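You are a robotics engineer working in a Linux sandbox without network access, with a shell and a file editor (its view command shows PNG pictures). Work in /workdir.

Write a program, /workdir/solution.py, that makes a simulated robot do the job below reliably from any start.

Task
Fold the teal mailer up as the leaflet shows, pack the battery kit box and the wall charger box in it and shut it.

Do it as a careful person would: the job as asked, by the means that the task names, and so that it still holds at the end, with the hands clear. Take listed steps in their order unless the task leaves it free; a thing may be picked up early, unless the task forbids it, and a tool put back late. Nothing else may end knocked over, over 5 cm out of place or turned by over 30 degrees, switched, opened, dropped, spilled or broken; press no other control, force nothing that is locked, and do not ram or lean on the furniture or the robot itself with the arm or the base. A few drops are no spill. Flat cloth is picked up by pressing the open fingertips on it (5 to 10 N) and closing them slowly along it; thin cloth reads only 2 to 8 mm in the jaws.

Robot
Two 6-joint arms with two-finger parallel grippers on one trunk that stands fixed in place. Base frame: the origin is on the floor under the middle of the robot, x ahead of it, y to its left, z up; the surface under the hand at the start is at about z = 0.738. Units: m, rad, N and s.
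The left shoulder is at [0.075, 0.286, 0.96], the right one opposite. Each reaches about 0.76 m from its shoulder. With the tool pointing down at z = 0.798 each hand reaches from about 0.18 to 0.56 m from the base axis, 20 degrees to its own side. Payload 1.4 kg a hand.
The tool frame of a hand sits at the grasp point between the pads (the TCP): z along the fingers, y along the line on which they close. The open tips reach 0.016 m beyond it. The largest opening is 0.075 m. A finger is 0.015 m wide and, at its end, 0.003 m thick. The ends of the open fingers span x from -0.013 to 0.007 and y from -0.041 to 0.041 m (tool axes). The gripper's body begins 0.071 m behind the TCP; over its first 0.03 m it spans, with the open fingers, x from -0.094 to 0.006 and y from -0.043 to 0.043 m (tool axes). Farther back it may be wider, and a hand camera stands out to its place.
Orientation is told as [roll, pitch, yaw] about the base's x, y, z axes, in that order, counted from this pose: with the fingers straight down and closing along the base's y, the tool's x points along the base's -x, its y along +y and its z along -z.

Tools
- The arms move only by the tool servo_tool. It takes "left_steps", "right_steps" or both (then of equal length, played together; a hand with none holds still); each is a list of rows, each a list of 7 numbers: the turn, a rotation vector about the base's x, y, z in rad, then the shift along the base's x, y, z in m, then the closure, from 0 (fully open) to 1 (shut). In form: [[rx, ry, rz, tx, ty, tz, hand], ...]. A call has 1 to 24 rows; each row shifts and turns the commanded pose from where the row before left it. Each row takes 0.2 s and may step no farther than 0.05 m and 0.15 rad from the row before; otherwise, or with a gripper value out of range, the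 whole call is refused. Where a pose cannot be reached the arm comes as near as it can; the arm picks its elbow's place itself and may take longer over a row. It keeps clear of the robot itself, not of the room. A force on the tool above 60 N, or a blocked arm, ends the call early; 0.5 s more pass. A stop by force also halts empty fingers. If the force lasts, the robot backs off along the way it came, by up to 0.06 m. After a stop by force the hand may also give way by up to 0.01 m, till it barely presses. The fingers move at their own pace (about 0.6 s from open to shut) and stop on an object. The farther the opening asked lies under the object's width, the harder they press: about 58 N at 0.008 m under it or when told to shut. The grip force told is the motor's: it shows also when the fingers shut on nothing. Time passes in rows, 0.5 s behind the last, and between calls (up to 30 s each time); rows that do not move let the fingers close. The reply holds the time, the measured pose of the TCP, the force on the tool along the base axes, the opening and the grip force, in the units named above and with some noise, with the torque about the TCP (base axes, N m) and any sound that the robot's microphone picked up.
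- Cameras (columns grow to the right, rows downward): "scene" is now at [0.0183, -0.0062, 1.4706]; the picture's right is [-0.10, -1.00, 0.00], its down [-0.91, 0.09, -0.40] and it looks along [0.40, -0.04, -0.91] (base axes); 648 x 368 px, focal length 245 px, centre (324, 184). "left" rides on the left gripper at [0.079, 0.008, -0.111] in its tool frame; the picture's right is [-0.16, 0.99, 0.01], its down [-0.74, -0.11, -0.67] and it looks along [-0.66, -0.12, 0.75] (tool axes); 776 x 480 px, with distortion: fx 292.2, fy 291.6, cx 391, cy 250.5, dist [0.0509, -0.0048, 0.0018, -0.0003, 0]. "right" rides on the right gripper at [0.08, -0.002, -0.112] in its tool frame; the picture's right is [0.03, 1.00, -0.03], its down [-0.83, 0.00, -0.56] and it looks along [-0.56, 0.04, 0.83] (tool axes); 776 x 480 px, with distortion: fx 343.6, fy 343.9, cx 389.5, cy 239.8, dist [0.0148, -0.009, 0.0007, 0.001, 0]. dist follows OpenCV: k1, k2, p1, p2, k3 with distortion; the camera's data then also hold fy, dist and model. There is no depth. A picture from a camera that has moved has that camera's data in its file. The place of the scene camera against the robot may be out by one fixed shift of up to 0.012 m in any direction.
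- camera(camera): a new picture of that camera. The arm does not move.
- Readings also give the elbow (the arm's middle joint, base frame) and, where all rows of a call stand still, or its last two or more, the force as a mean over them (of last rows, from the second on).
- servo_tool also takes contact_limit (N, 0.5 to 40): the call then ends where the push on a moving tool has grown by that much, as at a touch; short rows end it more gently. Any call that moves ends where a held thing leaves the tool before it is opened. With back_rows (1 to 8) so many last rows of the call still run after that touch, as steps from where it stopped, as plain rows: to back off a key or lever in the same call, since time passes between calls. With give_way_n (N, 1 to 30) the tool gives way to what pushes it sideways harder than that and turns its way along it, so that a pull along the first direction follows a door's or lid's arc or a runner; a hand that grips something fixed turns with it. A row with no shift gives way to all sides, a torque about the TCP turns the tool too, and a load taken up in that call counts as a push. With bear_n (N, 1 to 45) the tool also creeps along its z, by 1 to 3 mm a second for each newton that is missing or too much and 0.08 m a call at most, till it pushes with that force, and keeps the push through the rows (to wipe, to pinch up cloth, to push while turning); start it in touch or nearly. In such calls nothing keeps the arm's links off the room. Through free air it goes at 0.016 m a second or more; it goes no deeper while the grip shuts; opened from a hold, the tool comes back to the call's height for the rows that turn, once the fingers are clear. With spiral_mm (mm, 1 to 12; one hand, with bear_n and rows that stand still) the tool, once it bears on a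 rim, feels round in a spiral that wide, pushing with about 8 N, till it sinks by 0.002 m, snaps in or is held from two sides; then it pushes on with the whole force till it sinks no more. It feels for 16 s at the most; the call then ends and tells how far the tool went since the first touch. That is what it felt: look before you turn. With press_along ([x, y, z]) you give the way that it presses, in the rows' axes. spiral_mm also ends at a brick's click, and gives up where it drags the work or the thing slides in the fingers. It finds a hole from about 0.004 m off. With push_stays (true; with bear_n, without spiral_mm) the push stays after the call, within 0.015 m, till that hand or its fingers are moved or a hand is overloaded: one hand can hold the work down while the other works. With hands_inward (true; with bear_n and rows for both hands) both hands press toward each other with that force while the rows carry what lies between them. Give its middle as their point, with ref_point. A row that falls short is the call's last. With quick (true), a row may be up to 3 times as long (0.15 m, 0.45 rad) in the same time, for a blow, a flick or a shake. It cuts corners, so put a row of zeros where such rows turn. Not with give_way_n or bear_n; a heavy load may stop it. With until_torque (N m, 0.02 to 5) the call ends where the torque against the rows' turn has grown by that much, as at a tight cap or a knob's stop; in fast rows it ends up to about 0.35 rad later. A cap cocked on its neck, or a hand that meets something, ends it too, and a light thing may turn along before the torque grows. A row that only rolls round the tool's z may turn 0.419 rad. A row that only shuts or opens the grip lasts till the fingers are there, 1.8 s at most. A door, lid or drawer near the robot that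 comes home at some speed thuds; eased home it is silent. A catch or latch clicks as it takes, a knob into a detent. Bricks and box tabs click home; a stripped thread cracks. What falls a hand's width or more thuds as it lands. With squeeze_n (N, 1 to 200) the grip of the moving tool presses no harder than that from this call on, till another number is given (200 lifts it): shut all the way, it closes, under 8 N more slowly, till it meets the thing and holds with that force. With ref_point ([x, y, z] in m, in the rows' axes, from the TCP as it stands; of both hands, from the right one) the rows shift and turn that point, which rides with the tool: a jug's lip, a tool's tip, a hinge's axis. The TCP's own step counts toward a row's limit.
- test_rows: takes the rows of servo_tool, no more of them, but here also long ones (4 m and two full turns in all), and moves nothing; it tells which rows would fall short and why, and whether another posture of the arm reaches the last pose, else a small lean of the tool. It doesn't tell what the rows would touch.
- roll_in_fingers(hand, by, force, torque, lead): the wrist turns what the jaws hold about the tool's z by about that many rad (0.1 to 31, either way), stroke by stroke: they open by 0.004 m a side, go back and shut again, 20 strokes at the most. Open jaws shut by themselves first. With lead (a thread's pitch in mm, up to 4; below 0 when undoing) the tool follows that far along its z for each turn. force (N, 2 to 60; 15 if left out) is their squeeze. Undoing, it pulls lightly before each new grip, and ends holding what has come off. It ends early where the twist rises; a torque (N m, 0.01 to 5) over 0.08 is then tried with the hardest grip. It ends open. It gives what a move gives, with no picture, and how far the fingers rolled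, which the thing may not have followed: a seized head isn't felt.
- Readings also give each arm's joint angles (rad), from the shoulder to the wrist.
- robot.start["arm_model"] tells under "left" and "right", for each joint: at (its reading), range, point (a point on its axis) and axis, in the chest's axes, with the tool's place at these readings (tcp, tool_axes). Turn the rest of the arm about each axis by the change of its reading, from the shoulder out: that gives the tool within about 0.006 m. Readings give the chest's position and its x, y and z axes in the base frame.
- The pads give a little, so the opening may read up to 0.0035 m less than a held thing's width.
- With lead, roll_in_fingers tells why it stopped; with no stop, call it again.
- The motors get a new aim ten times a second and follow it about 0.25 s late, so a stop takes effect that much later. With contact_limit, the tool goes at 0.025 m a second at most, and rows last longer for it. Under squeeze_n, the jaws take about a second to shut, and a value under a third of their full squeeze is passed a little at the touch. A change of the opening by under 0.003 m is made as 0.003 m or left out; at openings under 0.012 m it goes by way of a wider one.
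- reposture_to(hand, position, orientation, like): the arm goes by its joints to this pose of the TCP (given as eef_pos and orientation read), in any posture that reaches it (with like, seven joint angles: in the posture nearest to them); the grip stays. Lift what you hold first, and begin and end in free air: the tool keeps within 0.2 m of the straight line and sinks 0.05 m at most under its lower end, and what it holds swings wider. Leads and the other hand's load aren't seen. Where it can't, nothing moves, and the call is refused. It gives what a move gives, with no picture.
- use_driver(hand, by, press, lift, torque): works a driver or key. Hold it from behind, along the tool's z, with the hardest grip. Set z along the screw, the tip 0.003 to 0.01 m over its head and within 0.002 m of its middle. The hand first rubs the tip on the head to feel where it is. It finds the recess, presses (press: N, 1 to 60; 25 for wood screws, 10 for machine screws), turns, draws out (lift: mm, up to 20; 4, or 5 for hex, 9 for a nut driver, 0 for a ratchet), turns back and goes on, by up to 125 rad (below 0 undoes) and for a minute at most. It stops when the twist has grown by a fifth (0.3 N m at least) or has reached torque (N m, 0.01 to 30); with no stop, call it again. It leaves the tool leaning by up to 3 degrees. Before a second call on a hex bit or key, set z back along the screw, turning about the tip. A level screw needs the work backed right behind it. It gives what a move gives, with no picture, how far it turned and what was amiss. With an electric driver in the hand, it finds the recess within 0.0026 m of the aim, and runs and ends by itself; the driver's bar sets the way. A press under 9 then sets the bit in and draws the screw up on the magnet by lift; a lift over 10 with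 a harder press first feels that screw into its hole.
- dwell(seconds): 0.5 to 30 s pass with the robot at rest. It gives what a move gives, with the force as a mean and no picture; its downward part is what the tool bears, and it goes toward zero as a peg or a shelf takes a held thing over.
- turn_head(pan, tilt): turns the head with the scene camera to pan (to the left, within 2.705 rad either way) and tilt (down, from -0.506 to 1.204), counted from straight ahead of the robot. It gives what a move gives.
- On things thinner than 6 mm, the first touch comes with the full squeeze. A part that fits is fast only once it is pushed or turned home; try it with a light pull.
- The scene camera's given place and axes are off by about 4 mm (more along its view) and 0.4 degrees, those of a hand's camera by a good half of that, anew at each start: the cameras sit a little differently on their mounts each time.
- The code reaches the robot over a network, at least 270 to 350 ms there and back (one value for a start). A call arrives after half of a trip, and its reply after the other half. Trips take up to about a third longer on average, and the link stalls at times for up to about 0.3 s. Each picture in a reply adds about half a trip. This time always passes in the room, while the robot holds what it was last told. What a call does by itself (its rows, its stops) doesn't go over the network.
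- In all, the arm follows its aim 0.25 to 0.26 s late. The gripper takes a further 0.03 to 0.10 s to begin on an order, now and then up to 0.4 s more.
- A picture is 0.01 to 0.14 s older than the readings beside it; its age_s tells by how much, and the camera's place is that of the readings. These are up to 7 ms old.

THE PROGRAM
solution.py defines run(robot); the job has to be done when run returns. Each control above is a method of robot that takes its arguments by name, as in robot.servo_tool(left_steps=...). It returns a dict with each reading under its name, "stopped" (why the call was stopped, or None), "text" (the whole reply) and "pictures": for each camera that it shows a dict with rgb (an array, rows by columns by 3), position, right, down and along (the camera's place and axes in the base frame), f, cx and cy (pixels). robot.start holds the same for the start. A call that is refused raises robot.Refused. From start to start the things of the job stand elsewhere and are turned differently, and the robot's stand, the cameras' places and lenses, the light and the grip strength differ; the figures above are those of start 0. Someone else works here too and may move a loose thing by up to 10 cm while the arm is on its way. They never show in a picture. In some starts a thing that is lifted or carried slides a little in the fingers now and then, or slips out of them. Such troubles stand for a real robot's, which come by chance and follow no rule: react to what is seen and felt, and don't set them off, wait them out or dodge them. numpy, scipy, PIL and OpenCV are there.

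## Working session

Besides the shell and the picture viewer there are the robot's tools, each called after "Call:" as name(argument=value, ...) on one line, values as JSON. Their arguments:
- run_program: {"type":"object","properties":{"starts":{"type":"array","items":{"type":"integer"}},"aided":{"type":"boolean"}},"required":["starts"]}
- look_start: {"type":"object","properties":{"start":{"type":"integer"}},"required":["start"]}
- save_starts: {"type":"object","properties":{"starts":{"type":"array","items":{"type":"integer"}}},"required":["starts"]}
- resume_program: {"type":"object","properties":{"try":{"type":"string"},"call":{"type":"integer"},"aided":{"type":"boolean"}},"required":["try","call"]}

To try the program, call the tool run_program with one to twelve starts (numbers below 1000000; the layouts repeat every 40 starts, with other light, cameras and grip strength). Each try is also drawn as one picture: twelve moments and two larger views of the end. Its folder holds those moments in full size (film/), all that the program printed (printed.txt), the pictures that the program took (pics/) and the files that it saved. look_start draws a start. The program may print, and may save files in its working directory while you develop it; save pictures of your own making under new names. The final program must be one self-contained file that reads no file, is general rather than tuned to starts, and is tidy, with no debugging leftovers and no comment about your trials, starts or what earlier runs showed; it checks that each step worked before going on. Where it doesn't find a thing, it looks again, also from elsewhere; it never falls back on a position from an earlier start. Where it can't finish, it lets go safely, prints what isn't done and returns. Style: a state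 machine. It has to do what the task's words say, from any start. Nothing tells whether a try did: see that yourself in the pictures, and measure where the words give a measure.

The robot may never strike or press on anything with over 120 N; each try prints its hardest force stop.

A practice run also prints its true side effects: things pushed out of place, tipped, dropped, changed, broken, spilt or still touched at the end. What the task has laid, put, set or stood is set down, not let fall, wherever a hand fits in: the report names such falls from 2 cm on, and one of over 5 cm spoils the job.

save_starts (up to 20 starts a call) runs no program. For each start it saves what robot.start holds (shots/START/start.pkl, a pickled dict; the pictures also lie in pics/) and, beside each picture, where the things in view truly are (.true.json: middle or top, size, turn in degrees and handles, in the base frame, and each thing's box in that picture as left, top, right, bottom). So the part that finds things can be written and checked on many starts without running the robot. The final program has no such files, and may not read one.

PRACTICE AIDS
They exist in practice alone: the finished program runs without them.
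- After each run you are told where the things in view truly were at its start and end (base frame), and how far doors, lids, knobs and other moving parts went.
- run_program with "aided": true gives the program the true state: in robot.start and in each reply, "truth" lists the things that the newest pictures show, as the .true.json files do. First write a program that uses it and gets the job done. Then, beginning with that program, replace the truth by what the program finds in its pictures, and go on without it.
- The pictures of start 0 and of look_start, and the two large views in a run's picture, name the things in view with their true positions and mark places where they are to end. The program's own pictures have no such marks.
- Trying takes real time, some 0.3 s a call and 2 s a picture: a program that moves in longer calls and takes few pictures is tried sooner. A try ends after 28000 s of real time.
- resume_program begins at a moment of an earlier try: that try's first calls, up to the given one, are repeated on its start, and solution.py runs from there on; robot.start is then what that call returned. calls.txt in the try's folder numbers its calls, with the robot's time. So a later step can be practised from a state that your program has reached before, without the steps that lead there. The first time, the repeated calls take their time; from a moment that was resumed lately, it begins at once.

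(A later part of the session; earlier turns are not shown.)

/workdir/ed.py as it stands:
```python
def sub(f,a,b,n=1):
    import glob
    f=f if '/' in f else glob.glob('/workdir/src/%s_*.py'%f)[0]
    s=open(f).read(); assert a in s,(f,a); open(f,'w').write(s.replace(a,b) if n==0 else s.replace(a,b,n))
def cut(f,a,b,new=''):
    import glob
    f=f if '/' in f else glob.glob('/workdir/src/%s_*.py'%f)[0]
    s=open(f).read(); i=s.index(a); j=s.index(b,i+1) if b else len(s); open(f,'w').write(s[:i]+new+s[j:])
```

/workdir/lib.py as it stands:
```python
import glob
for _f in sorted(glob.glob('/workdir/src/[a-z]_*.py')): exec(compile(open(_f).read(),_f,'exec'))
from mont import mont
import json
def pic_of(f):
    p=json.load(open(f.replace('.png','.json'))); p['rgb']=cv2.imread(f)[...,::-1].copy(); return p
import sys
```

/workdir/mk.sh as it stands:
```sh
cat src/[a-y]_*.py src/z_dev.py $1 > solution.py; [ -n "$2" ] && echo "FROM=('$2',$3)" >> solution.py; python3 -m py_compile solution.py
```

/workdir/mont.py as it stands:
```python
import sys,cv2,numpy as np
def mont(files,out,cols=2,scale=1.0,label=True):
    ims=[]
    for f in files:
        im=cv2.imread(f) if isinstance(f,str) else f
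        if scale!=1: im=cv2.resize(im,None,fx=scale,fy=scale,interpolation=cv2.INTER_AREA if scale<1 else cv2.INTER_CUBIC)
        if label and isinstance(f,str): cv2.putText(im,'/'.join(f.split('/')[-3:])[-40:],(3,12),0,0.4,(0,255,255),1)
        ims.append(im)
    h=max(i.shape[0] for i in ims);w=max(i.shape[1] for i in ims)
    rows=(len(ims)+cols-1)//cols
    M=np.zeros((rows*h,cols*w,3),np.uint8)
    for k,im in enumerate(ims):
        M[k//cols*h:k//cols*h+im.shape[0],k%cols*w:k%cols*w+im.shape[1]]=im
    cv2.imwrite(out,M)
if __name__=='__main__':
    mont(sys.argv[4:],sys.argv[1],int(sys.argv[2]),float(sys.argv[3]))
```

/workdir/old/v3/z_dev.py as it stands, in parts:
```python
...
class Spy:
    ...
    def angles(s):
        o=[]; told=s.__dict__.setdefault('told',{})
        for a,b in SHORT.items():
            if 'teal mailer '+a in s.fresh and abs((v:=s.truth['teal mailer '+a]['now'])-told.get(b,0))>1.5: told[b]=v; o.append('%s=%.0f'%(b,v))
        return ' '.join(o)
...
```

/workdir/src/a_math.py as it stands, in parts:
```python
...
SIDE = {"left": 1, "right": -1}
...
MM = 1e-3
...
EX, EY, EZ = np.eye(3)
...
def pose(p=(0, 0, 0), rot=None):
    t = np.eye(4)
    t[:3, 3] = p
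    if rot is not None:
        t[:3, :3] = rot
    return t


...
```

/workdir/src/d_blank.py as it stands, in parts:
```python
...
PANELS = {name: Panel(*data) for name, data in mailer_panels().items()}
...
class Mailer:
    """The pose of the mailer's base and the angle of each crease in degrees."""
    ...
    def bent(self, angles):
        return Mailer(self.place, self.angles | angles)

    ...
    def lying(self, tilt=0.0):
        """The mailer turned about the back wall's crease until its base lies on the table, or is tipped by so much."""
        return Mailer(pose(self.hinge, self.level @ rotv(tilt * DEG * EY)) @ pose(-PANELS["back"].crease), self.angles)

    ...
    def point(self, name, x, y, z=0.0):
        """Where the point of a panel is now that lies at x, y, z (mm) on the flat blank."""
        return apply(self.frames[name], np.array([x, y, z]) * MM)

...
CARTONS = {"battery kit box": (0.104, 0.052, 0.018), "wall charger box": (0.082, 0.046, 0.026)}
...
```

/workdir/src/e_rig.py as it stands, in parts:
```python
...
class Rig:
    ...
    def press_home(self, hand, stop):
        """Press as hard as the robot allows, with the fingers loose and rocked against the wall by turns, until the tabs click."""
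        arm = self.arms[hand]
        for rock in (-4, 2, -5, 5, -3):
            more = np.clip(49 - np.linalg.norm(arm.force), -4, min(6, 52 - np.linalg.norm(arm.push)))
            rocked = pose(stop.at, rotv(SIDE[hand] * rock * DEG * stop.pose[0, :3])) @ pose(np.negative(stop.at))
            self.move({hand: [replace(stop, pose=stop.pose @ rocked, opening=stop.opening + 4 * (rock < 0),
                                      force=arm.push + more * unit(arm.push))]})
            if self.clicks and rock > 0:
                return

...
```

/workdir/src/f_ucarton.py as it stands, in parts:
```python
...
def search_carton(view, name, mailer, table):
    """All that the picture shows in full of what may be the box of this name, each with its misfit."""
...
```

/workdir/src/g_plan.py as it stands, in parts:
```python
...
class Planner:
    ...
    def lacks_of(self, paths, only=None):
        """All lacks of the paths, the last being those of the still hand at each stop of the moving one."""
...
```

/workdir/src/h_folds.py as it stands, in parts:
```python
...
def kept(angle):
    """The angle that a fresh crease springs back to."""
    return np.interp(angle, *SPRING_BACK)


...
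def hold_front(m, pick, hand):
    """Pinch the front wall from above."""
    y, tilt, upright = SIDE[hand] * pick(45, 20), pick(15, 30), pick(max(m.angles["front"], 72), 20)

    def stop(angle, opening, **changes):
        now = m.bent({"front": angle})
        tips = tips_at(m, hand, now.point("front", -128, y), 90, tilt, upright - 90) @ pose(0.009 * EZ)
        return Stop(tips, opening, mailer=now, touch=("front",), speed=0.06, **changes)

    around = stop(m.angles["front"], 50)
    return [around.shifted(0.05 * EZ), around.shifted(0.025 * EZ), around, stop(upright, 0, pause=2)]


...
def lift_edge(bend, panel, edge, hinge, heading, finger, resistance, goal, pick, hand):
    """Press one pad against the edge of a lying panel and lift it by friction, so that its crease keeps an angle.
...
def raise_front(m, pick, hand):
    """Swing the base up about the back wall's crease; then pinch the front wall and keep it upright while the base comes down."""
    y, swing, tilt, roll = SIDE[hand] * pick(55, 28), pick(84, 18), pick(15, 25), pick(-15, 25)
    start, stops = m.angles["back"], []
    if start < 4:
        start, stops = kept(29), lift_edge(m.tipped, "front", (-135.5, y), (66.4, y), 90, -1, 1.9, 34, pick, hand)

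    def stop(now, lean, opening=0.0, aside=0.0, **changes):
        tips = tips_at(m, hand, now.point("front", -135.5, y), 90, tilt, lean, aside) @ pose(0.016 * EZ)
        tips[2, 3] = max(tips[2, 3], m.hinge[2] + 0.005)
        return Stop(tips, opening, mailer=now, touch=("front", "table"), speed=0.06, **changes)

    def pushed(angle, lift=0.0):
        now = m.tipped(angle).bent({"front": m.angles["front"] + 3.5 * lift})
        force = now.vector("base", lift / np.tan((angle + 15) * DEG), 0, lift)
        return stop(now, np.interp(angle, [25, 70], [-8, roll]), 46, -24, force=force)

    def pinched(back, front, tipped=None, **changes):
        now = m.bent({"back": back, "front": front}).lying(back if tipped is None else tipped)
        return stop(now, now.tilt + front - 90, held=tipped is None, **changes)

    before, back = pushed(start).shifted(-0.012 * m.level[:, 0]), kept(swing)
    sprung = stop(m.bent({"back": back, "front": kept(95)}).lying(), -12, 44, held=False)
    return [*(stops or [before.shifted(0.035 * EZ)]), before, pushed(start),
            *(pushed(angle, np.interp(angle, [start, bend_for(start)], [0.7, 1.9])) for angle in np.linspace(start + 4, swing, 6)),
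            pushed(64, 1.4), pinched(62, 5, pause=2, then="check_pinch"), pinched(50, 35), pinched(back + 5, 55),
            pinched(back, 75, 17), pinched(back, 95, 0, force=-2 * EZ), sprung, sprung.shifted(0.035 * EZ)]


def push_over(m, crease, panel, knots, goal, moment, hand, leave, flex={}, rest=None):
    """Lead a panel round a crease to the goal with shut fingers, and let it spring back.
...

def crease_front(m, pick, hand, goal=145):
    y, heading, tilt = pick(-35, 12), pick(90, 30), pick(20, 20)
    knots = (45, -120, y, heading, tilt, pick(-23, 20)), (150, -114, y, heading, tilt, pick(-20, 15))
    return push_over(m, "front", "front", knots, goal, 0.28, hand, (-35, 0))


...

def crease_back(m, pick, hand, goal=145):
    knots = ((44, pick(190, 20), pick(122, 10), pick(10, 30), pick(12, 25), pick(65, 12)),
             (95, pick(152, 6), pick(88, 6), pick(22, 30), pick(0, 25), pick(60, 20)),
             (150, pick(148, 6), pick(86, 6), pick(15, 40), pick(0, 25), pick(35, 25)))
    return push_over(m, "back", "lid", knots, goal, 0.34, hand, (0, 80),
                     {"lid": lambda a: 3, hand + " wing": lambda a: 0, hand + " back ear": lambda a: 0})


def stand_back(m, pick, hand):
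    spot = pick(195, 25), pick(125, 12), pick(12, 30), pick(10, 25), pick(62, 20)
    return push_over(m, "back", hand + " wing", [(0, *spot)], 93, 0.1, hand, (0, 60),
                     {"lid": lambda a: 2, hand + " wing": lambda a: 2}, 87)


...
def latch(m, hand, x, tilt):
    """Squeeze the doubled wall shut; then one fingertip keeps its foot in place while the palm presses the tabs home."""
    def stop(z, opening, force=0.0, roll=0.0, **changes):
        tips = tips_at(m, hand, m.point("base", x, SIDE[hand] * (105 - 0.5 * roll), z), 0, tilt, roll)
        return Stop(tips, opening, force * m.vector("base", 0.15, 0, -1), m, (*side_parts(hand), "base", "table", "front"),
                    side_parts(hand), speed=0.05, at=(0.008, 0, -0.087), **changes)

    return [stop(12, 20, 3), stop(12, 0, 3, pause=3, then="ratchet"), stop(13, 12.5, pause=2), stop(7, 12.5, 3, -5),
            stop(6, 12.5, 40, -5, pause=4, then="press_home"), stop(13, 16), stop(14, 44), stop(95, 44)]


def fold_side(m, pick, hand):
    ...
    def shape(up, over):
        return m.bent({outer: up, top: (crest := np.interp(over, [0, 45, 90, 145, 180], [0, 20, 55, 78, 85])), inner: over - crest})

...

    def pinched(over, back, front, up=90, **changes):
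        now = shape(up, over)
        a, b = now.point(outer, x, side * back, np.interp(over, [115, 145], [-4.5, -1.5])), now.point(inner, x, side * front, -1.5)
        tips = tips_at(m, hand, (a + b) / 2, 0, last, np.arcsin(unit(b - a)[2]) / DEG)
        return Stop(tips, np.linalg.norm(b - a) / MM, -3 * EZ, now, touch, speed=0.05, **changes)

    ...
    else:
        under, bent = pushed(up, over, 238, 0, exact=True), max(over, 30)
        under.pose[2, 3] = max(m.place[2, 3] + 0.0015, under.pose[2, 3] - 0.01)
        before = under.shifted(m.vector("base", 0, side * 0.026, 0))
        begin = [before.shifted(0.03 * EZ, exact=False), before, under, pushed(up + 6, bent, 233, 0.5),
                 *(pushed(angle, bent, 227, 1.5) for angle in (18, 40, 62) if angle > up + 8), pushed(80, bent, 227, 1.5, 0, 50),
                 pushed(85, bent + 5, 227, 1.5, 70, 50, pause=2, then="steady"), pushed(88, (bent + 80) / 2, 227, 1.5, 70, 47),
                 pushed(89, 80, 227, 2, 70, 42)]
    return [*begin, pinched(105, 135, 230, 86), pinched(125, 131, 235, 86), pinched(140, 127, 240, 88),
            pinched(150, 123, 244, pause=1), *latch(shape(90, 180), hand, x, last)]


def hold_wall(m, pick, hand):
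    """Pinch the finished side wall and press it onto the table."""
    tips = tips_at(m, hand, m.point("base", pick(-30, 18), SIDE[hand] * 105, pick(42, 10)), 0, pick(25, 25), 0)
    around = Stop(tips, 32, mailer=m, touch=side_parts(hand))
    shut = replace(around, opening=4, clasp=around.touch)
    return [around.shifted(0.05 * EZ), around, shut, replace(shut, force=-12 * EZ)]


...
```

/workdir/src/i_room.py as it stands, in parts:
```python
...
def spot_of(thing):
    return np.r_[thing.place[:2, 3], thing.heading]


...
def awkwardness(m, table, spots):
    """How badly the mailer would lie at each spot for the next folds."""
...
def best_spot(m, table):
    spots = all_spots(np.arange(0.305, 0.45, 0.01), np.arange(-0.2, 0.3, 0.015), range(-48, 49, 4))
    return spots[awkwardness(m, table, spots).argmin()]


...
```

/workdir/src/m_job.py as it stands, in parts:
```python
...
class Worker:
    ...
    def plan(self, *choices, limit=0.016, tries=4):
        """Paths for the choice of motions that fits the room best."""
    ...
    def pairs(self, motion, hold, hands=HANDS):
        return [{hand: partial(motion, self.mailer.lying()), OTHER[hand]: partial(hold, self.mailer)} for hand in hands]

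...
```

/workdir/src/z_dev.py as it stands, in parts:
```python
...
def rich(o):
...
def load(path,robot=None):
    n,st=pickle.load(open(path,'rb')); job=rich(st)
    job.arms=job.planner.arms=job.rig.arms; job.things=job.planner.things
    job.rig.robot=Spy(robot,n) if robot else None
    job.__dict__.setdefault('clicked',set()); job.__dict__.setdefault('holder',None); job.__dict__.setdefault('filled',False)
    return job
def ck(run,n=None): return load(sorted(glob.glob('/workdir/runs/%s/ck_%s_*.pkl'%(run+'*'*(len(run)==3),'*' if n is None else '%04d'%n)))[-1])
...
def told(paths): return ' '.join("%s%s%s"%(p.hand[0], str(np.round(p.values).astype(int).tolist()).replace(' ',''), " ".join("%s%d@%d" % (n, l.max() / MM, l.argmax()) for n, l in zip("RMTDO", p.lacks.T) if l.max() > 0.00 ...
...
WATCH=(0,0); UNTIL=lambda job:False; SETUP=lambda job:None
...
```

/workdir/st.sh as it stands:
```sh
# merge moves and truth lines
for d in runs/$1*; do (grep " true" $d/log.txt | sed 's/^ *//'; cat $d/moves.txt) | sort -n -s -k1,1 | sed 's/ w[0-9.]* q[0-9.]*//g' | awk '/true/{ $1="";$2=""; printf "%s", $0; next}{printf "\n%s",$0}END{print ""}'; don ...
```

```bash
cd /workdir && grep true runs/102*/log.txt | cut -c1-120; cut -d'|' -f1,2 runs/102*/moves.txt | sed -n '8,24p' | cut -c1-70; ls runs/102*/pics | grep right.png | tr '\n' ' '
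```

```text
   537 true @467,60,733/3 lI=15
   543 true @467,60,733/3 lO=8 lI=22
   546 true @467,60,733/3 lO=13 lT=9 lI=28
   549 true @467,60,733/3 lO=35 lT=11 lI=32
   552 true @467,60,733/3 lO=60 lT=9 lI=28
   555 true @467,60,733/3 lBE=86 lO=79 lT=9 lI=27
   558 true @467,60,733/3 lFE=88 lBE=88 lO=86 lT=8 lI=27
   563 true @467,60,733/3 lFE=95 lBE=94 lO=91 lT=14 lI=37
   566 true @467,60,733/3 lFE=98 lBE=96 lO=92 lT=23 lI=58
   569 true @467,60,733/3 lFE=98 lBE=95 lO=92 lT=22 lI=89
   572 true @467,60,733/3 lFE=95 lBE=94 lO=91 lT=19 lI=97
   575 true @469,58,733/3 lFE=94 lBE=93 lO=91 lT=20 lI=104
   578 true @469,58,733/2 lFE=92 lBE=92 lO=91 lT=23 lI=108
   581 true @469,58,733/2 lFE=90 lBE=90 lO=90 lT=28 lI=112
   584 true @470,58,733/2 B=79 lFE=90 lBE=90 lO=90 lT=33 lI=116
   587 true @470,58,733/2 B=80 lFE=90 lBE=90 lO=90 lT=35 lI=115
   590 true @470,58,733/2 B=82 lFE=90 lBE=90 lO=90 lT=54 lI=125
   593 true @470,58,733/2 F=82 B=82 lFE=90 lBE=90 lO=90 lT=48 lI=121
   596 true @470,58,733/2 F=82 B=83 lFE=90 lBE=90 lO=90 lT=56 lI=123
   599 true @470,58,733/2 F=83 B=83 lFE=90 lBE=90 lO=90 lT=57 lI=121
553 |l 8,106,119 e-3.7,-3.4,2.0 F2,2,0 p-0,-1,-1 w0.0 q2.54 
556 |l 11,113,94 e-1.2,-5.4,5.4 F0,0,3 p0,-1,-1 w69.9 q2.57 
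561 |l 10,98,79 e-1.5,-1.6,-0.1 F-2,2,3 p0,-1,-1 w69.9 q2.57 
564 |l 10,89,61 e-1.9,0.3,-1.1 F-3,0,3 p0,-0,-2 w69.9 q2.56 
567 |l 9,92,42 e-2.7,4.0,-3.6 F-4,5,8 p0,0,-3 w67.2 q2.53 
570 |l 13,87,43 e0.8,-1.2,8.5 F-4,3,7 p0,0,-3 w56.7 q2.48 
573 |l 15,85,43 e3.2,-3.1,18.3 F-13,12,26 p0,0,-3 w48.3 q2.40 
576 |l 14,88,37 e2.5,-2.4,20.3 F-14,13,28 p0,0,-3 w42.0 q2.34 
579 |l 16,93,35 e3.9,-12.1,23.4 F-14,4,28 p0,-0,-3 w36.5 q2.30 
582 |l 17,95,36 e5.0,-9.8,24.5 F-15,2,28 p0,-0,-3 w31.5 q2.29 
585 |l 23,92,25 e11.3,-13.1,12.9 F-7,0,16 p0,-0,-3 w38.9 q2.29 
588 |l 23,103,22 e11.5,-1.8,10.2 F-4,-0,10 p0,-0,-3 w12.8 q2.29 
591 |l 23,101,20 e11.6,-4.4,7.9 F-2,0,8 p0,-0,-3 w19.7 q2.29 
594 |l 23,106,19 e11.2,0.6,6.6 F-1,0,6 p0,-0,-3 w8.4 q2.29 
597 |l 23,105,18 e11.1,-0.2,5.5 F2,-2,-1 p0,0,0 w11.1 q2.29 
600 |l 22,105,17 e10.3,-2.7,10.4 F-5,1,9 p0,-0,-3 w11.1 q2.27 
601 |l 21,108,9 e9.4,0.4,3.0 F-4,-1,38 p6,-0,-40 w12.0 q2.27 
595_right.png 601_right.png 604_right.png 607_right.png 610_right.png 613_right.png 616_right.png 621_right.png 624_right.png 627_right.png 630_right.png 633_right.png 636_right.png 639_right.png 642_right.png 645_right.png 648_right.png 651_right.png 654_right.png 657_right.png 676_right.png 
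```

```bash
cd /workdir && python3 - <<'E'
from mont import *
d='runs/102_start18/pics/'
ims=[cv2.imread(d+'%d_right.png'%n)[0:300,150:650] for n in (627,633,639,645)]+[cv2.resize(cv2.imread(d+'%d_scene.png'%n)[110:200,230:380],None,fx=3.33,fy=3.33,interpolation=cv2.INTER_CUBIC) for n in (634,640)]
mont(ims,'tmp/m.png',2)
E
```

```text
(no output)
```

View /workdir/tmp/m.png

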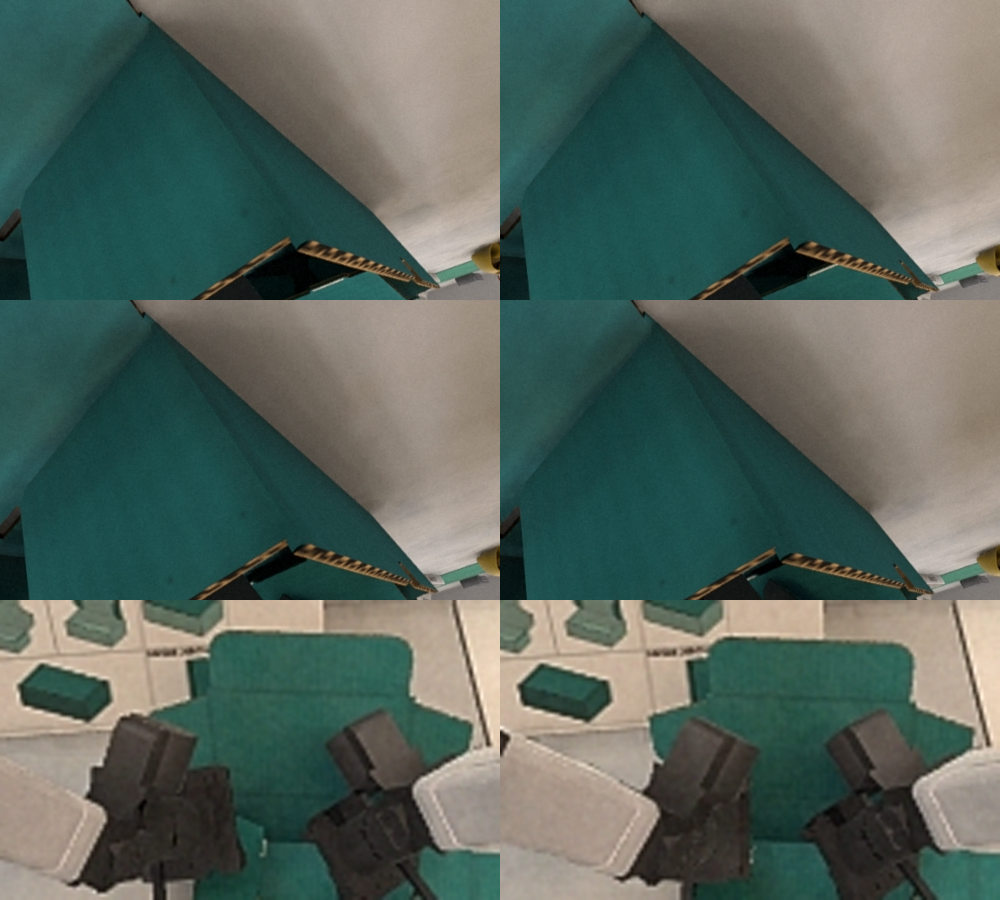

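```bash
cd /workdir && for r in "1 166 176" "1 202 211" "1 217 228" "18 173 185" "18 245 253" "18 291 300"; do set -- $r; echo "-- $1"; awk -v a=$2 -v b=$3 '$1>=a && $1<=b' runs/100_start$1/moves.txt | sed 's/ q[0-9.]*//g' | cut -c1-170; done; python3 - <<'E'
from lib import *
for r,n in (('100_start1',166),('100_start1',202),('100_start1',217),('100_start18',173),('100_start18',245),('100_start18',259),('100_start18',274),('100_start18',291),('100_start18',306),('100_start18',323),('100_start5',134),('100_start5',152)):
    try: j=ck(r,n)
    except IndexError: continue
    m=j.mailer.lying(); s=best_spot(m,j.table); print(r,n,spot_of(m)*[1e3,1e3,57.3],s*[1e3,1e3,57.3],awkwardness(m,j.table,np.array([spot_of(m),s])),'B%.0f'%m.angles['back'])
E
```

```text
-- 1
170 |l -114,44,52 e-0.9,1.8,-0.8 F1,0,2 p0,0,0 w50.1
172 |l -75,37,57 e8.0,-6.0,6.3 F-0,-1,-0 p0,0,0 w2.4
173 |l -22,105,55 e8.4,-4.0,4.6 F-3,0,2 p0,0,0 w2.4
174 |l -59,107,79 e2.4,-0.8,0.5 F-1,-2,-1 p0,0,0 w49.6
-- 1
206 |l -114,44,55 e-2.0,0.8,-0.6 F1,0,2 p0,0,0 w49.8
209 |l -70,39,56 e13.1,-3.7,6.1 F-1,1,4 p0,0,0 w2.5
210 |l -90,38,57 e14.0,-4.4,7.2 F2,-1,2 p0,0,0 w2.2
211 |l -130,42,80 e2.2,-0.4,-0.3 F-0,-0,-2 p0,0,0 w50.0
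-- 1
221 |l -113,44,54 e-1.9,1.2,-2.2 F0,1,1 p0,0,0 w49.7
224 |l -73,39,56 e10.2,-4.1,5.7 F-1,-0,1 p0,0,0 w2.5
225 |l -101,36,57 e9.2,-3.3,6.2 F3,-1,0 p0,0,0 w2.5
226 |l -135,37,84 e3.2,-2.0,3.1 F0,-1,-2 p0,0,0 w49.8
-- 18
177 |l -115,52,56 e-3.6,0.5,-0.6 F0,0,1 p0,0,0 w49.8
180 |l -66,50,54 e8.6,-1.5,2.1 F-2,-1,1 p0,0,0 w2.9
181 |l -37,18,51 e1.3,1.7,-1.5 F-3,3,2 p0,0,0 w3.2
182 |l -36,18,51 e2.0,1.4,-1.2 F-5,3,2 p1,-1,0 w3.2
183 |l -30,15,53 e8.9,-1.0,1.1 F-5,3,1 p3,-1,0 w3.4
184 |l -72,11,80 e3.7,0.2,-1.2 F-1,0,-2 p0,0,0 w50.4
-- 18
249 |l -109,45,59 e-1.1,2.7,-0.7 F-1,1,1 p0,0,0 w50.2
251 |l -78,39,54 e4.8,-4.0,3.3 F-2,1,1 p0,0,0 w2.5
252 |l -117,31,55 e4.6,-3.9,4.1 F-1,2,2 p0,0,0 w2.5
253 |l -147,32,84 e-0.5,0.2,-0.5 F-0,-0,-3 p0,0,0 w49.8
-- 18
295 |l -111,46,57 e-2.4,2.9,-1.8 F1,-0,1 p0,0,0 w49.8
298 |l -79,40,54 e3.4,-2.6,3.3 F-1,-0,-1 p0,0,0 w2.5
299 |l -54,45,52 e1.6,-0.7,1.3 F-2,1,1 p0,0,0 w2.5
300 |l -79,56,85 e0.1,0.6,1.1 F-0,-1,-3 p0,0,0 w50.0
100_start1 166 [370.6  63.2  -1.3] [425. 130.   0.] [24.6  0.7] B30
100_start1 202 [446.2 131.1   0.3] [425. 130.   0.] [21.3  0.7] B29
100_start1 217 [451.6 132.3  -0.5] [425. 130.   0.] [38.2  0.7] B29
100_start18 173 [336.1  64.5 -24.8] [365.  25. -16.] [80.5 35.7] B23
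100_start18 245 [409.7  69.1  -1.6] [375.  70.   4.] [118.   22.2] B37
100_start18 259 [390.4  69.5   2.1] [375.  70.   4.] [40.3 22. ] B37
100_start18 274 [388.9  66.4   2.7] [375.  70.   4.] [45.5 23.4] B36
100_start18 291 [389.3  64.8   2.3] [395.  40. -20.] [51.4 25.2] B35
100_start18 306 [406.2  39.7 -20.9] [395.  40. -20.] [51.9 25.2] B35
100_start18 323 [415.1  40.6 -21.2] [375.  70.   4.] [83.1 24.8] B36
100_start5 134 [382.4 175.6   1.2] [375. 175.   0.] [5.3 2.6] B-0
100_start5 152 [382.6 175.6   1.2] [375. 175.   0.] [5.6 2.6] B-0
```

```bash
cd /workdir && cat src/f_ucarton.py; sed -n '/^class Carton/,$p' src/d_blank.py; cat > tmp/c1.py <<'E'
import sys; sys.path.insert(0,'/workdir')
from lib import *
j=ck('100_start1',180)
d=rich(pickle.load(open('/workdir/runs/100_start1/sight_0180.pkl','rb')))
for v in d['views']:
    for n in CARTONS:
        print(v.name,n,[(round(f,2),np.round(spot_of(c)*[1e3,1e3,57.3]).tolist()) for f,c in search_carton(v,n,j.mailer,j.planner.table)])
v=d['views'][2]; im=v.rgb[...,::-1].copy(); im[~v.free]//=2
cv2.imwrite('/workdir/tmp/m.png',cv2.resize(np.hstack([v.rgb[140:260,410:540,::-1],im[140:260,410:540]]),None,fx=3,fy=3,interpolation=cv2.INTER_CUBIC))
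E
python3 tmp/c1.py
```

```text
# ---------------------------------------------------------------- finding the two boxes

def tint(view, name):
    """How much of a box's own colour, green or orange, each pixel has."""
    r, g, b = np.moveaxis(view.image, 2, 0)
    return np.maximum(g - np.maximum(r, b) if "battery" in name else np.minimum(r - g, 3 * (g - b)), 0)


SQUARE = np.array([(-0.5, -0.5), (0.5, -0.5), (0.5, 0.5), (-0.5, 0.5)])
COLOURED_TOP = [(x, max(y, -0.08), 1) for x, y in SQUARE]
WHITE_TOP = [(x, min(y, -0.08), 1) for x, y in SQUARE]
FLANKS = [[(*a, 0), (*b, 0), (*b, 1), (*a, 1)] for a, b in zip(SQUARE, np.roll(SQUARE, -1, 0))]


def fit_carton(view, guess, mailer):
    """Fit a box, coloured but for a white strip along its top, to the picture. Gives it and the share left unexplained."""
    frame = view.project(replace(guess, size=guess.size + [0.05, 0.05, 0]).points(FLANKS)).reshape(-1, 2)
    low, high = np.clip([frame.min(0), frame.max(0)], 0, view.size - 1)
    stride = max(1, np.sqrt(np.prod(high - low) / 2500))
    uv = np.stack(np.meshgrid(*map(np.arange, low, high + 1, [stride] * 2)), -1).reshape(-1, 2)
    spots = view.on_level(uv, guess.place[2, 3] + guess.size[2])
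    uv = uv[view.shows(uv) & (mailer.hits(view.pose[:3, 3], spots).min(0) > 0)]
    if len(uv) < 100:
        return guess, 1.0
    colour, light = (sample(image, uv[None])[0] for image in (tint(view, guess.name), view.light))
    strong = colour > 0.22 * (light + 20)
    if strong.sum() < 25:
        return guess, 1.0
    level = np.percentile(colour[strong], 60)
    colour = np.clip((colour / level - 0.1) / 0.75, 0, 1)
    bright = np.clip((light / np.percentile(light, 60) - 1.04) / 0.15, 0, 1) * (1 - colour)

    def carton(x):
        return Carton(guess.name, flat_pose(*x[:2], guess.place[2, 3], x[2]), x[3:])

    def misfit(x):
        corners = view.project(carton(x).points([COLOURED_TOP, WHITE_TOP, *FLANKS]))
        inward = unit(np.roll(corners, -1, 1) - corners)[..., ::-1] * [1, -1]
        facing = dot(inward[:, 0], corners[:, 2] - corners[:, 0]) > 0
        inside = np.clip(0.5 + (inward @ uv.T - dot(inward, corners)[..., None]) / (1.5 + 0.7 * stride), 0, 1)
        top, white, *flanks = np.maximum(inside[:, :2] + inside[:, 2:] - 1, 0).prod(1) * facing[:, None]
        flank = sum(flanks)
        shade = np.clip(flank @ (colour - top) / (flank @ flank + 1), 0.2, 1)
        return np.r_[colour - top - shade * flank, 0.5 * (bright - white * (white @ bright) / (white @ white + 1)),
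                     (x[3:] / guess.size - 1) / [0.05, 0.05, 0.03]]

    starts = [np.r_[guess.points([0, y, 0])[:2], guess.heading + turn, guess.size]
              for y, turn in ((0, 0), (-0.2, 0), (0, np.pi), (0.2, np.pi))]
    best = min((least_squares(misfit, x, x_scale=[1, 1, 20, 1, 1, 1], ftol=1e-3, max_nfev=25) for x in starts),
               key=lambda fit: fit.cost)
    return carton(best.x), (best.fun[:len(uv)] ** 2).sum() / (colour @ colour)


def search_carton(view, name, mailer, table):
    """All that the picture shows in full of what may be the box of this name, each with its misfit."""
    size = np.array(CARTONS[name])
    mask = (tint(view, name) > 0.22 * (view.light + 20)).astype(np.uint8) * view.free
    found = []
    for blob in cv2.findContours(cv2.morphologyEx(mask, cv2.MORPH_CLOSE, np.ones((5, 5))), cv2.RETR_EXTERNAL,
                                 cv2.CHAIN_APPROX_SIMPLE)[0]:
        (x, y), sides, turn = cv2.minAreaRect(view.on_level(blob, table + size[2])[:, :2].astype(np.float32))
        if 0.25 < np.prod(sides) / np.prod(size[:2]) < 2.5 and 0.1 < x < 0.85 and abs(y) < 0.7:
            guess = Carton(name, flat_pose(x, y, table, (turn + 90 * (sides[0] < sides[1])) * DEG), size)
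            carton, misfit = fit_carton(view, guess, mailer)
            misfit += 2 * (np.log(carton.size / size) ** 2).sum()
            top = carton.points([(x, y, 1) for x in np.linspace(-0.5, 0.5, 5) for y in (-0.5, 0, 0.5)])
            shown = view.shows(view.project(top)) & (mailer.hits(view.pose[:3, 3], top).min(0) > 0)
            if misfit < 0.4 and shown.mean() > 0.7:
                found.append((misfit + 1 - shown.mean(), carton))
    return found
class Carton:
    """A box to be packed: the pose of the middle of its underside, with x along its length, and its size."""
    name: str
    place: np.ndarray
    size: np.ndarray

    @property
    def heading(self):
        return np.arctan2(self.place[1, 0], self.place[0, 0])

    def points(self, shares):
        return apply(self.place, np.multiply(shares, self.size))

    def facing(self, heading):
        """The same box with its x turned end for end if that is nearer to the heading."""
        return replace(self, place=self.place @ pose(rot=rotv(np.pi * (np.cos(self.heading - heading) < 0) * EZ)))

    def gap(self, balls):
        return block_gap(carry(inv(self.place), balls), self.size * [-0.5, -0.5, 0], self.size * [0.5, 0.5, 1])

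    def balls(self):
        radius = self.size[2] / 2
        x, y = self.size[:2] / 2 - 0.7 * radius
        return carry(self.place, np.array([(u, v, radius, radius) for u in np.linspace(-x, x, 6) for v in (-y, 0, y)]))
left battery kit box []
left wall charger box [(np.float64(0.51), [358.0, -279.0, -77.0])]
right battery kit box []
right wall charger box []
scene battery kit box []
scene wall charger box []
```

View /workdir/tmp/m.png

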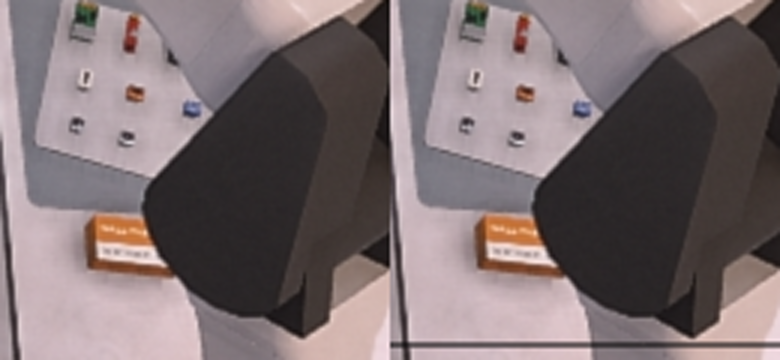

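```bash
cd /workdir && for r in "9 195 205" "9 210 220" "9 225 235" "5 240 254" "18 377 388"; do set -- $r; echo "-- $1"; awk -v a=$2 -v b=$3 '$1>=a && $1<=b' runs/100_start$1/moves.txt | sed 's/ q[0-9.]*//g; s/|l [^|]*//' | grep '|r' | cut -c1-170; done; cat src/g_plan.py
```

```text
-- 9
202 |r -9,-87,36 e-10.9,-0.3,-13.3 F-5,-2,-0 p-2,0,-4 w0.0
203 |r 124,-190,84 e2.5,-0.2,1.5 F-3,-1,1 p0,0,0 w0.0
-- 9
217 |r -6,-92,56 e-7.1,-5.1,5.2 F3,-2,4 p-2,-0,-3 w0.0
218 |r 121,-191,82 e3.1,-2.0,-1.9 F-5,0,1 p0,0,0 w0.0
-- 9
231 |r -3,-86,58 e-4.7,0.9,7.6 F6,1,5 p-2,0,-4 w0.0
232 |r -6,-86,56 e-7.1,0.6,5.2 F2,0,4 p-3,0,-4 w0.0
233 |r 120,-188,92 e1.4,-1.8,1.1 F-5,0,1 p0,0,0 w0.0
-- 5
247 |r 4,-87,60 e3.2,-0.3,8.8 F7,1,4 p-2,-0,-3 w0.0
248 |r 2,-87,58 e1.1,-0.4,6.7 F6,0,5 p-3,0,-5 w0.0
249 |r 1,-87,57 e0.1,-0.5,5.5 F3,-0,6 p-4,0,-6 w0.0
250 |r 0,-87,56 e-1.1,-0.5,4.7 F3,1,7 p-5,-0,-7 w0.0
251 |r -2,-87,55 e-2.8,-0.4,3.9 F5,1,7 p-5,0,-8 w0.0
252 |r -3,-87,54 e-3.9,-0.5,2.9 F4,1,7 p-5,-0,-8 w0.0
253 |r 131,-190,95 e4.5,0.2,2.9 F-4,0,1 p0,0,0 w0.0
-- 18
384 |r 8,-90,56 e5.8,-3.5,5.2 F6,-3,4 p-2,0,-4 w0.0
385 |r 5,-91,52 e2.5,-4.0,1.5 F6,-1,5 p-3,0,-5 w0.0
386 |r 4,-91,51 e1.6,-3.9,0.0 F5,-0,5 p-4,-0,-6 w0.0
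387 |r 122,-190,87 e2.6,-0.0,-0.4 F-6,1,2 p0,0,0 w0.0


# ---------------------------------------------------------------- keeping clear

FROM_TIP = np.hypot(*fingers(0)[:, [0, 2]].T)
COARSE = np.r_[0:len(FROM_TIP):3, -60:0]


class Picks:
    """Hands out a motion's free figures: each its usual value, moved within its range by the next deviation."""

    def __init__(self, deviations=()):
        self.deviations = deviations
        self.values = []

    def __call__(self, usual, spread):
        k = len(self.values)
        self.values.append(usual + spread * np.tanh(self.deviations[k] if k < len(self.deviations) else 0))
        return self.values[-1]


@dataclass
class Path:
    hand: str
    stops: list
    joints: list
    bodies: list
    lacks: np.ndarray
    values: list


class Planner:
    """Fits motions to the arms' reach and to the room that there is, and finds the ways between them."""

    def __init__(self, arms):
        self.arms = arms
        self.table = 0.74
        self.things = {}
        self.random = np.random.default_rng(0)

    def bodies(self, hand, q=None, opening=None, push=(0, 0, 0), at=(0, 0, 0)):
        """An arm where it truly is, and where the robot's own check for collisions has it."""
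        arm = self.arms[hand]
        if q is None:
            q, opening, push = arm.goal_q, arm.opening, arm.push
        return arm.balls(q, opening), arm.balls(q, opening, push, at)

    @staticmethod
    def lack_between(one, other):
        return 0.019 - min(ball_gap(a[COARSE], b[COARSE]) for a, b in zip(one, other))

    def lacks(self, bodies, mailer, touch=(), clasp=()):
        """How much room is lacking towards the mailer, the table, the robot's deck and the other things."""
        balls = bodies[0]
        depth = np.r_[FROM_TIP, np.full(len(balls) - len(FROM_TIP), 0.1)]
        free = 0.004 + 0.08 * np.minimum(depth, 0.1)
        near = np.minimum(free, 0.3 * (depth - 0.04))
        wanted = np.array([near - (name in clasp) if name in touch else free for name in NAMES + ["table"]])
        lack = wanted - np.vstack([mailer.gaps(balls), balls[:, 2] - balls[:, 3] - self.table])
        return np.array([lack[:-1].max(), lack[-1].max(), max(0.012 - deck_gap(balls), 0.024 - deck_gap(bodies[1])),
                         max((-thing.gap(balls + np.outer(free, [0, 0, 0, 1]))
                              for name, thing in self.things.items() if name not in touch), default=-1)])

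    def trace(self, hand, motion, deviations=(), old=None, only=None):
        """The path for these deviations; with an old path, only some of its stops are worked out anew."""
        arm, picks = self.arms[hand], Picks(deviations)
        stops = motion(picks, hand)
        found = list(zip(old.joints, old.bodies, old.lacks)) if old else [None] * len(stops)
        for k in only if old else range(len(stops)):
            stop = stops[k]
            q, beyond = arm.reach(stop.pose)
            bodies = self.bodies(hand, q, stop.opening, stop.force, stop.at)
            found[k] = q, bodies, np.r_[beyond, self.lacks(bodies, stop.mailer, stop.touch, stop.clasp)]
        joints, bodies, lacks = zip(*found)
        return Path(hand, stops, joints, bodies, np.array(lacks), picks.values)

    def lacks_of(self, paths, only=None):
        """All lacks of the paths, the last being those of the still hand at each stop of the moving one."""
        work, holder = paths[0], paths[-1]
        still = holder.bodies[-1] if paths[1:] else self.bodies(OTHER[work.hand])
        paired = paths[1:] and len(work.stops) == len(holder.stops)
        between = np.full(len(work.stops), -1.0)
        for k in range(sum(stop.held for stop in work.stops)) if only is None else only:
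            stop = work.stops[k]
            between[k] = self.lack_between(work.bodies[k], holder.bodies[k] if paired else still) + 0.002 * np.hypot(*stop.force[:2])
            if paths[1:] and not paired:
                between[k] = max(between[k], self.lacks(still, stop.mailer, holder.stops[-1].touch)[0])
        return np.concatenate([path.lacks.ravel() for path in paths] + [between])

    def fit(self, motions, scatter=0.0, rounds=8):
        """Paths for a motion of one hand or of each; the first moves while the second stays at its end.

        Gives the paths, the largest lack of room or reach in m, and a cost."""
        def traced(x):
            paths = [self.trace(*motion, x[owner == k]) for k, motion in enumerate(motions.items())]
            return paths, self.lacks_of(paths)

        def misfit(x, lacks):
            return np.r_[np.maximum(lacks, 0) / 0.0015, x]

        counts = []
        for hand, motion in motions.items():
            motion(picks := Picks(), hand)
            counts.append(len(picks.values))
        owner = np.repeat(range(len(counts)), counts)
        x = self.random.normal(0, scatter, len(owner))
        paths, lacks = traced(x)
        for _ in range(rounds):
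            if lacks.max() < 0.001:
                break
            now, slopes = misfit(x, lacks), []
            pairs = np.flatnonzero(lacks[-len(paths[0].stops):] > -0.001)
            for k, step in zip(owner, 0.05 * np.eye(len(x))):
                path, near = paths[k], list(paths)
                only = {*np.flatnonzero(path.lacks.max(1) > -0.001), *np.minimum(pairs, len(path.stops) - 1), len(path.stops) - 1}
                near[k] = self.trace(path.hand, motions[path.hand], (x + step)[owner == k], path, only)
                slopes.append((misfit(x + step, self.lacks_of(near, pairs)) - now) / 0.05)
            slopes = np.array(slopes)
            for damping in (0.3, 3, 20, 150):
                step = np.clip(np.linalg.solve(slopes @ slopes.T + damping * np.eye(len(x)), -slopes @ now), -0.7, 0.7)
                tried = traced(x + step)
                if np.linalg.norm(misfit(x + step, tried[1])) < 0.99 * np.linalg.norm(now):
                    x, (paths, lacks) = x + step, tried
                    break
            else:
                break
        return paths, lacks.max(), np.linalg.norm(misfit(x, lacks))

    def route(self, hand, goal, opening, mailer):
        """Joint angles to pass through on the way to the goal, or None."""
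        arm, other = self.arms[hand], self.bodies(OTHER[hand])

        def bodies(q):
            balls, aimed = self.bodies(hand, q, opening)
            if arm.cargo:
                balls = np.vstack([carry(arm.true_tcp(q, arm.way) @ TIP, arm.cargo.balls()), balls])
            return balls, aimed

        def lack(bodies):
            return max(self.lacks(bodies, mailer).max(), self.lack_between(bodies, other))

        def span(a, b):
            return np.linalg.norm((a - b) * [0.45, 0.45, 0.4, 0.25, 0.2, 0.1])

        def clear(a, b):
            steps, centres = np.linspace(a, b, 2 + int(span(a, b) / 0.012)), {}
            for k in sorted(range(len(steps)), key=lambda k: -k % 4):
                there = bodies(steps[k])
                if lack(there) > max(-0.012, *(slack - 0.15 * span(steps[k], end) for end, slack in ends)):
                    return False
                centres[k] = there[0][sure, :3]
            return not any(mailer.pierced(centres[k - 1], centres[k]) for k in range(1, len(steps)))

        nodes = [arm.goal_q, goal]
        ends = [(q, max(lack(bodies(q)), 0) + 0.003) for q in nodes]
        sure = np.all([mailer.gaps(bodies(q)[0]).min(0) > 0 for q in nodes], 0)
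        if self.lack_between(self.bodies(hand, goal, opening), other) > 0.01:
            return None
        for q in nodes[:2]:
            tips = arm.true_tcp(q, arm.way) @ TIP
            for up, back, out in ((0.05, 0, 0), (0, 0.05, 0), (0.1, 0.02, 0), (0.02, 0.1, 0), (0.06, 0.03, 0.1),
                                  (0.17, 0.03, 0), (0.12, 0.03, 0.2)):
                nodes.append(arm.solve(pose([0, SIDE[hand] * out, up]) @ tips @ pose([0, 0, -back]), q, margin=0.15)[0])
        nodes.append(arm.rest)
        nodes += [np.clip(nodes[k % len(nodes)] + self.random.normal(0, 0.25, 6), arm.low + 0.15, arm.high - 0.15)
                  for k in range(34)]
        queue, reached = [(0, 0, [0])], set()
        while queue:
            _, length, way = heapq.heappop(queue)
            if way[-1] in reached or (way[1:] and not clear(nodes[way[-2]], nodes[way[-1]])):
                continue
            if way[-1] == 1:
                return [nodes[k] for k in way[1:]]
            reached.add(way[-1])
            for k in set(range(len(nodes))) - reached:
                further = length + span(nodes[way[-1]], nodes[k]) + 0.01
                heapq.heappush(queue, (further + 1.3 * span(nodes[k], goal), further, way + [k]))
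        return None
```

```bash
cd /workdir && python3 - <<'E'
from ed import *
cut('h','def crease_back(m','def stand_back','''def lean_back(m, pick, hand):
    spot = pick(186, 8), pick(116, 8)
    knots = (44, *spot, pick(10, 30), pick(12, 25), pick(70, 12)), (130, *spot, pick(15, 40), pick(5, 25), pick(45, 25))
    return push_over(m, "back", hand + " wing", knots, 128, 0.35, hand, (0, 60),
                     {"lid": lambda a: 6, hand + " wing": lambda a: 4})


def crease_back(m, pick, hand, goal=147):
    spot = pick(147, 3), pick(86, 4)
    knots = (60, *spot, pick(22, 30), pick(5, 25), pick(70, 15)), (150, *spot, pick(15, 40), pick(0, 25), pick(35, 25))
    return push_over(m, "back", "lid", knots, goal, 0.36, hand, (0, 80),
                     {"lid": lambda a: 3, hand + " wing": lambda a: 0, hand + " back ear": lambda a: 0})


''')
E
cat > tmp/b1.py <<'E'
import sys; sys.path.insert(0,'/workdir')
from lib import *
print(np.round(PANELS['left wing'].corners[:,:2]*1e3).tolist())
for r,n in (('100_start9',195),('100_start5',240),('100_start18',377)):
    j=ck(r,n); m0=j.mailer
    for mo,b in ((lean_back,37),(crease_back,56),(crease_back,64)):
        j.mailer=m0.bent({'back':b}); t=time.time()
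        p=j.plan(*j.pairs(mo,hold_side),limit=9,tries=2); l=j.planner.lacks_of(p)
        print(r,mo.__name__,b,told(p),'B%d'%(l[-len(p[0].stops):].max()/MM),'%.0fs'%(time.time()-t))
E
python3 tmp/b1.py
```

```text
[[257.0, 97.0], [238.0, 156.0], [192.0, 156.0], [176.0, 146.0], [163.0, 137.0], [152.0, 127.0], [145.0, 117.0], [140.0, 107.0], [138.0, 97.0]]
100_start9 lean_back 37 r[186,123,6,18,59,32,9,56]M4@2 l[0,200,87,36] B0 8s
100_start9 crease_back 56 r[149,90,3,9,80,1,-21,59]R5@0 M8@11 l[0,200,87,36] B0 10s
100_start9 crease_back 64 r[146,88,4,6,77,33,16,50]R3@0 M11@11 l[0,200,87,36] B0 10s
100_start5 lean_back 37 r[181,123,13,29,75,14,-3,61] l[-1,200,86,36] B0 6s
100_start5 crease_back 56 r[149,88,7,11,75,13,-7,53]R3@0 M10@3 l[12,204,83,33] B2 10s
100_start5 crease_back 64 r[146,90,10,19,83,21,-5,34]R5@0 M10@11 l[0,200,86,35] B2 12s
100_start18 lean_back 37 r[184,124,16,22,69,28,3,64] l[0,200,87,36] B0 7s
100_start18 crease_back 56 r[149,90,-6,-3,76,45,0,35]R5@0 M11@2 O5@0 l[0,200,86,35] B2 7s
100_start18 crease_back 64 r[149,89,10,12,77,8,-15,45]R6@0 M11@11 l[0,200,87,36] B0 13s
```

```bash
cd /workdir && python3 - <<'E'
from ed import *
cut('h','def lean_back(m','def stand_back','''def crease_back(m, pick, hand, goal=147):
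    """Push on the wing at first, where there is room, and in the end next to the wall, so that the lid stays straight."""
    first = pick(186, 6), pick(120, 6)
    knots = ((44, *first, pick(12, 30), pick(18, 25), pick(66, 12)), (85, *first, pick(18, 30), pick(12, 25), pick(62, 20)),
             (132, pick(146, 3), pick(84, 4), pick(15, 40), pick(0, 25), pick(40, 25)))
    return push_over(m, "back", "lid", knots, goal, 0.36, hand, (0, 60),
                     {"lid": lambda a: 4, hand + " wing": lambda a: 2, hand + " back ear": lambda a: 0})


''')
sub('h','def crease_front(m, pick, hand, goal=145)','def crease_front(m, pick, hand, goal=149)')
E
sed -i 's/((lean_back,37),(crease_back,56),(crease_back,64))/((crease_back,37),(crease_back,45))/' tmp/b1.py; python3 tmp/b1.py | tail -n +2
```

```text
100_start9 crease_back 37 r[187,125,17,41,67,33,20,53,146,84,12,-1,37]M3@11 l[1,198,86,36] B3 12s
100_start9 crease_back 45 r[182,124,8,32,75,16,13,66,146,84,15,0,40] l[0,201,87,36] B0 11s
100_start5 crease_back 37 r[188,124,26,36,71,16,20,71,146,85,21,4,50] l[-1,203,94,37] B-4 14s
100_start5 crease_back 45 r[181,123,4,13,70,28,22,68,147,83,21,3,54] l[1,199,94,37] B0 13s
100_start18 crease_back 37 r[186,119,10,17,64,20,11,68,146,84,15,0,40]M5@2 l[0,200,87,36] B0 11s
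100_start18 crease_back 45 r[186,119,11,18,65,19,12,64,146,84,15,0,40]M4@2 l[0,200,87,36] B0 8s
```

```bash
cd /workdir && python3 - <<'E'
from ed import *
sub('h','[0, 45, 90, 145, 180], [0, 20, 55, 78, 85]','[0, 45, 80, 125, 150, 180], [0, 12, 23, 25, 36, 85]')
sub('h','''now.point(outer, x, side * back, np.interp(over, [115, 145], [-4.5, -1.5]))''','''now.point(outer, x, side * back, -4.5)''')
sub('h','''np.linalg.norm(b - a) / MM, -3 * EZ''','''np.linalg.norm(b - a) / MM, -6 * EZ''')
sub('h','def pinched(over, back, front, up=90,','def pinched(over, back, front, up=88,')
cut('h','    return [*begin, pinched(105','\n\n\ndef hold_wall','''    return [*begin, pinched(105, 148, 231), pinched(125, 144, 238), pinched(140, 133, 245), pinched(152, 124, 249, pause=1),
            *latch(shape(90, 180), hand, x, last)]''')
sub('h','''[stop(12, 20, 3), stop(12, 0, 3, pause=3, then="ratchet"), stop(13, 12.5, pause=2), stop(7, 12.5, 3, -5),''','''[stop(11, 34, 24), stop(10, 0, 24, pause=3, then="ratchet"), stop(9, 12.5, 8, pause=2), stop(7, 12.5, 8, -5),''')
sub('e','np.clip(49 - np.linalg.norm(arm.force), -4, min(6, 52 - np.linalg.norm(arm.push)))','np.clip(49 + 4 * (rock < 0) - np.linalg.norm(arm.force), -4, min(8, 64 - np.linalg.norm(arm.push)))')
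sub('e','for rock in (-4, 2, -5, 5, -3):','for rock in (-4, 2, -5, 4, -3, 5, -4):')
# front pinch stays where the wall's top is
sub('h','''pick(15, 30), pick(max(m.angles["front"], 72), 20)

    def stop(angle, opening, **changes):
        now = m.bent({"front": angle})
''','''pick(15, 30), pick(max(m.angles["front"], 62), 24)

    def stop(angle, opening, **changes):
        now = m.bent({"front": angle})
        now = Mailer(pose((m.point("front", -128, y) - now.point("front", -128, y)) * [1, 1, 0]) @ m.place, now.angles)
''')
sub('h','"""Pinch the front wall from above."""','"""Pinch the front wall from above. As the pads set it more upright, the base slides back under them."""')
# raise_front
sub('h','''    if start < 4:
        start, stops = kept(29), lift_edge(m.tipped, "front", (-135.5, y), (66.4, y), 90, -1, 1.9, 34, pick, hand)
''','''    if start < 3:
        start, stops = 4.5, lift_edge(m.tipped, "front", (-135.5, y), (66.4, y), 90, -1, 2.1, 34, pick, hand)
''')
sub('h','''y, swing, tilt, roll = SIDE[hand] * pick(55, 28), pick(84, 18), pick(15, 25), pick(-15, 25)''','''y, swing, tilt, rolls = SIDE[hand] * pick(55, 28), pick(84, 18), pick(15, 25), (pick(-20, 16), pick(-15, 25))''')
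sub('h','np.interp(angle, [25, 70], [-8, roll])','np.interp(angle, [25, 70], rolls)')
E
cat > exp/w2.py <<'E'
MOST=1; STEP=False; WATCH=(535,600,'scene'); UNTIL=lambda job: job.tries['left fold side']>0
E
sh mk.sh exp/w2.py 100_start18 526
```

```text
(no output)
```

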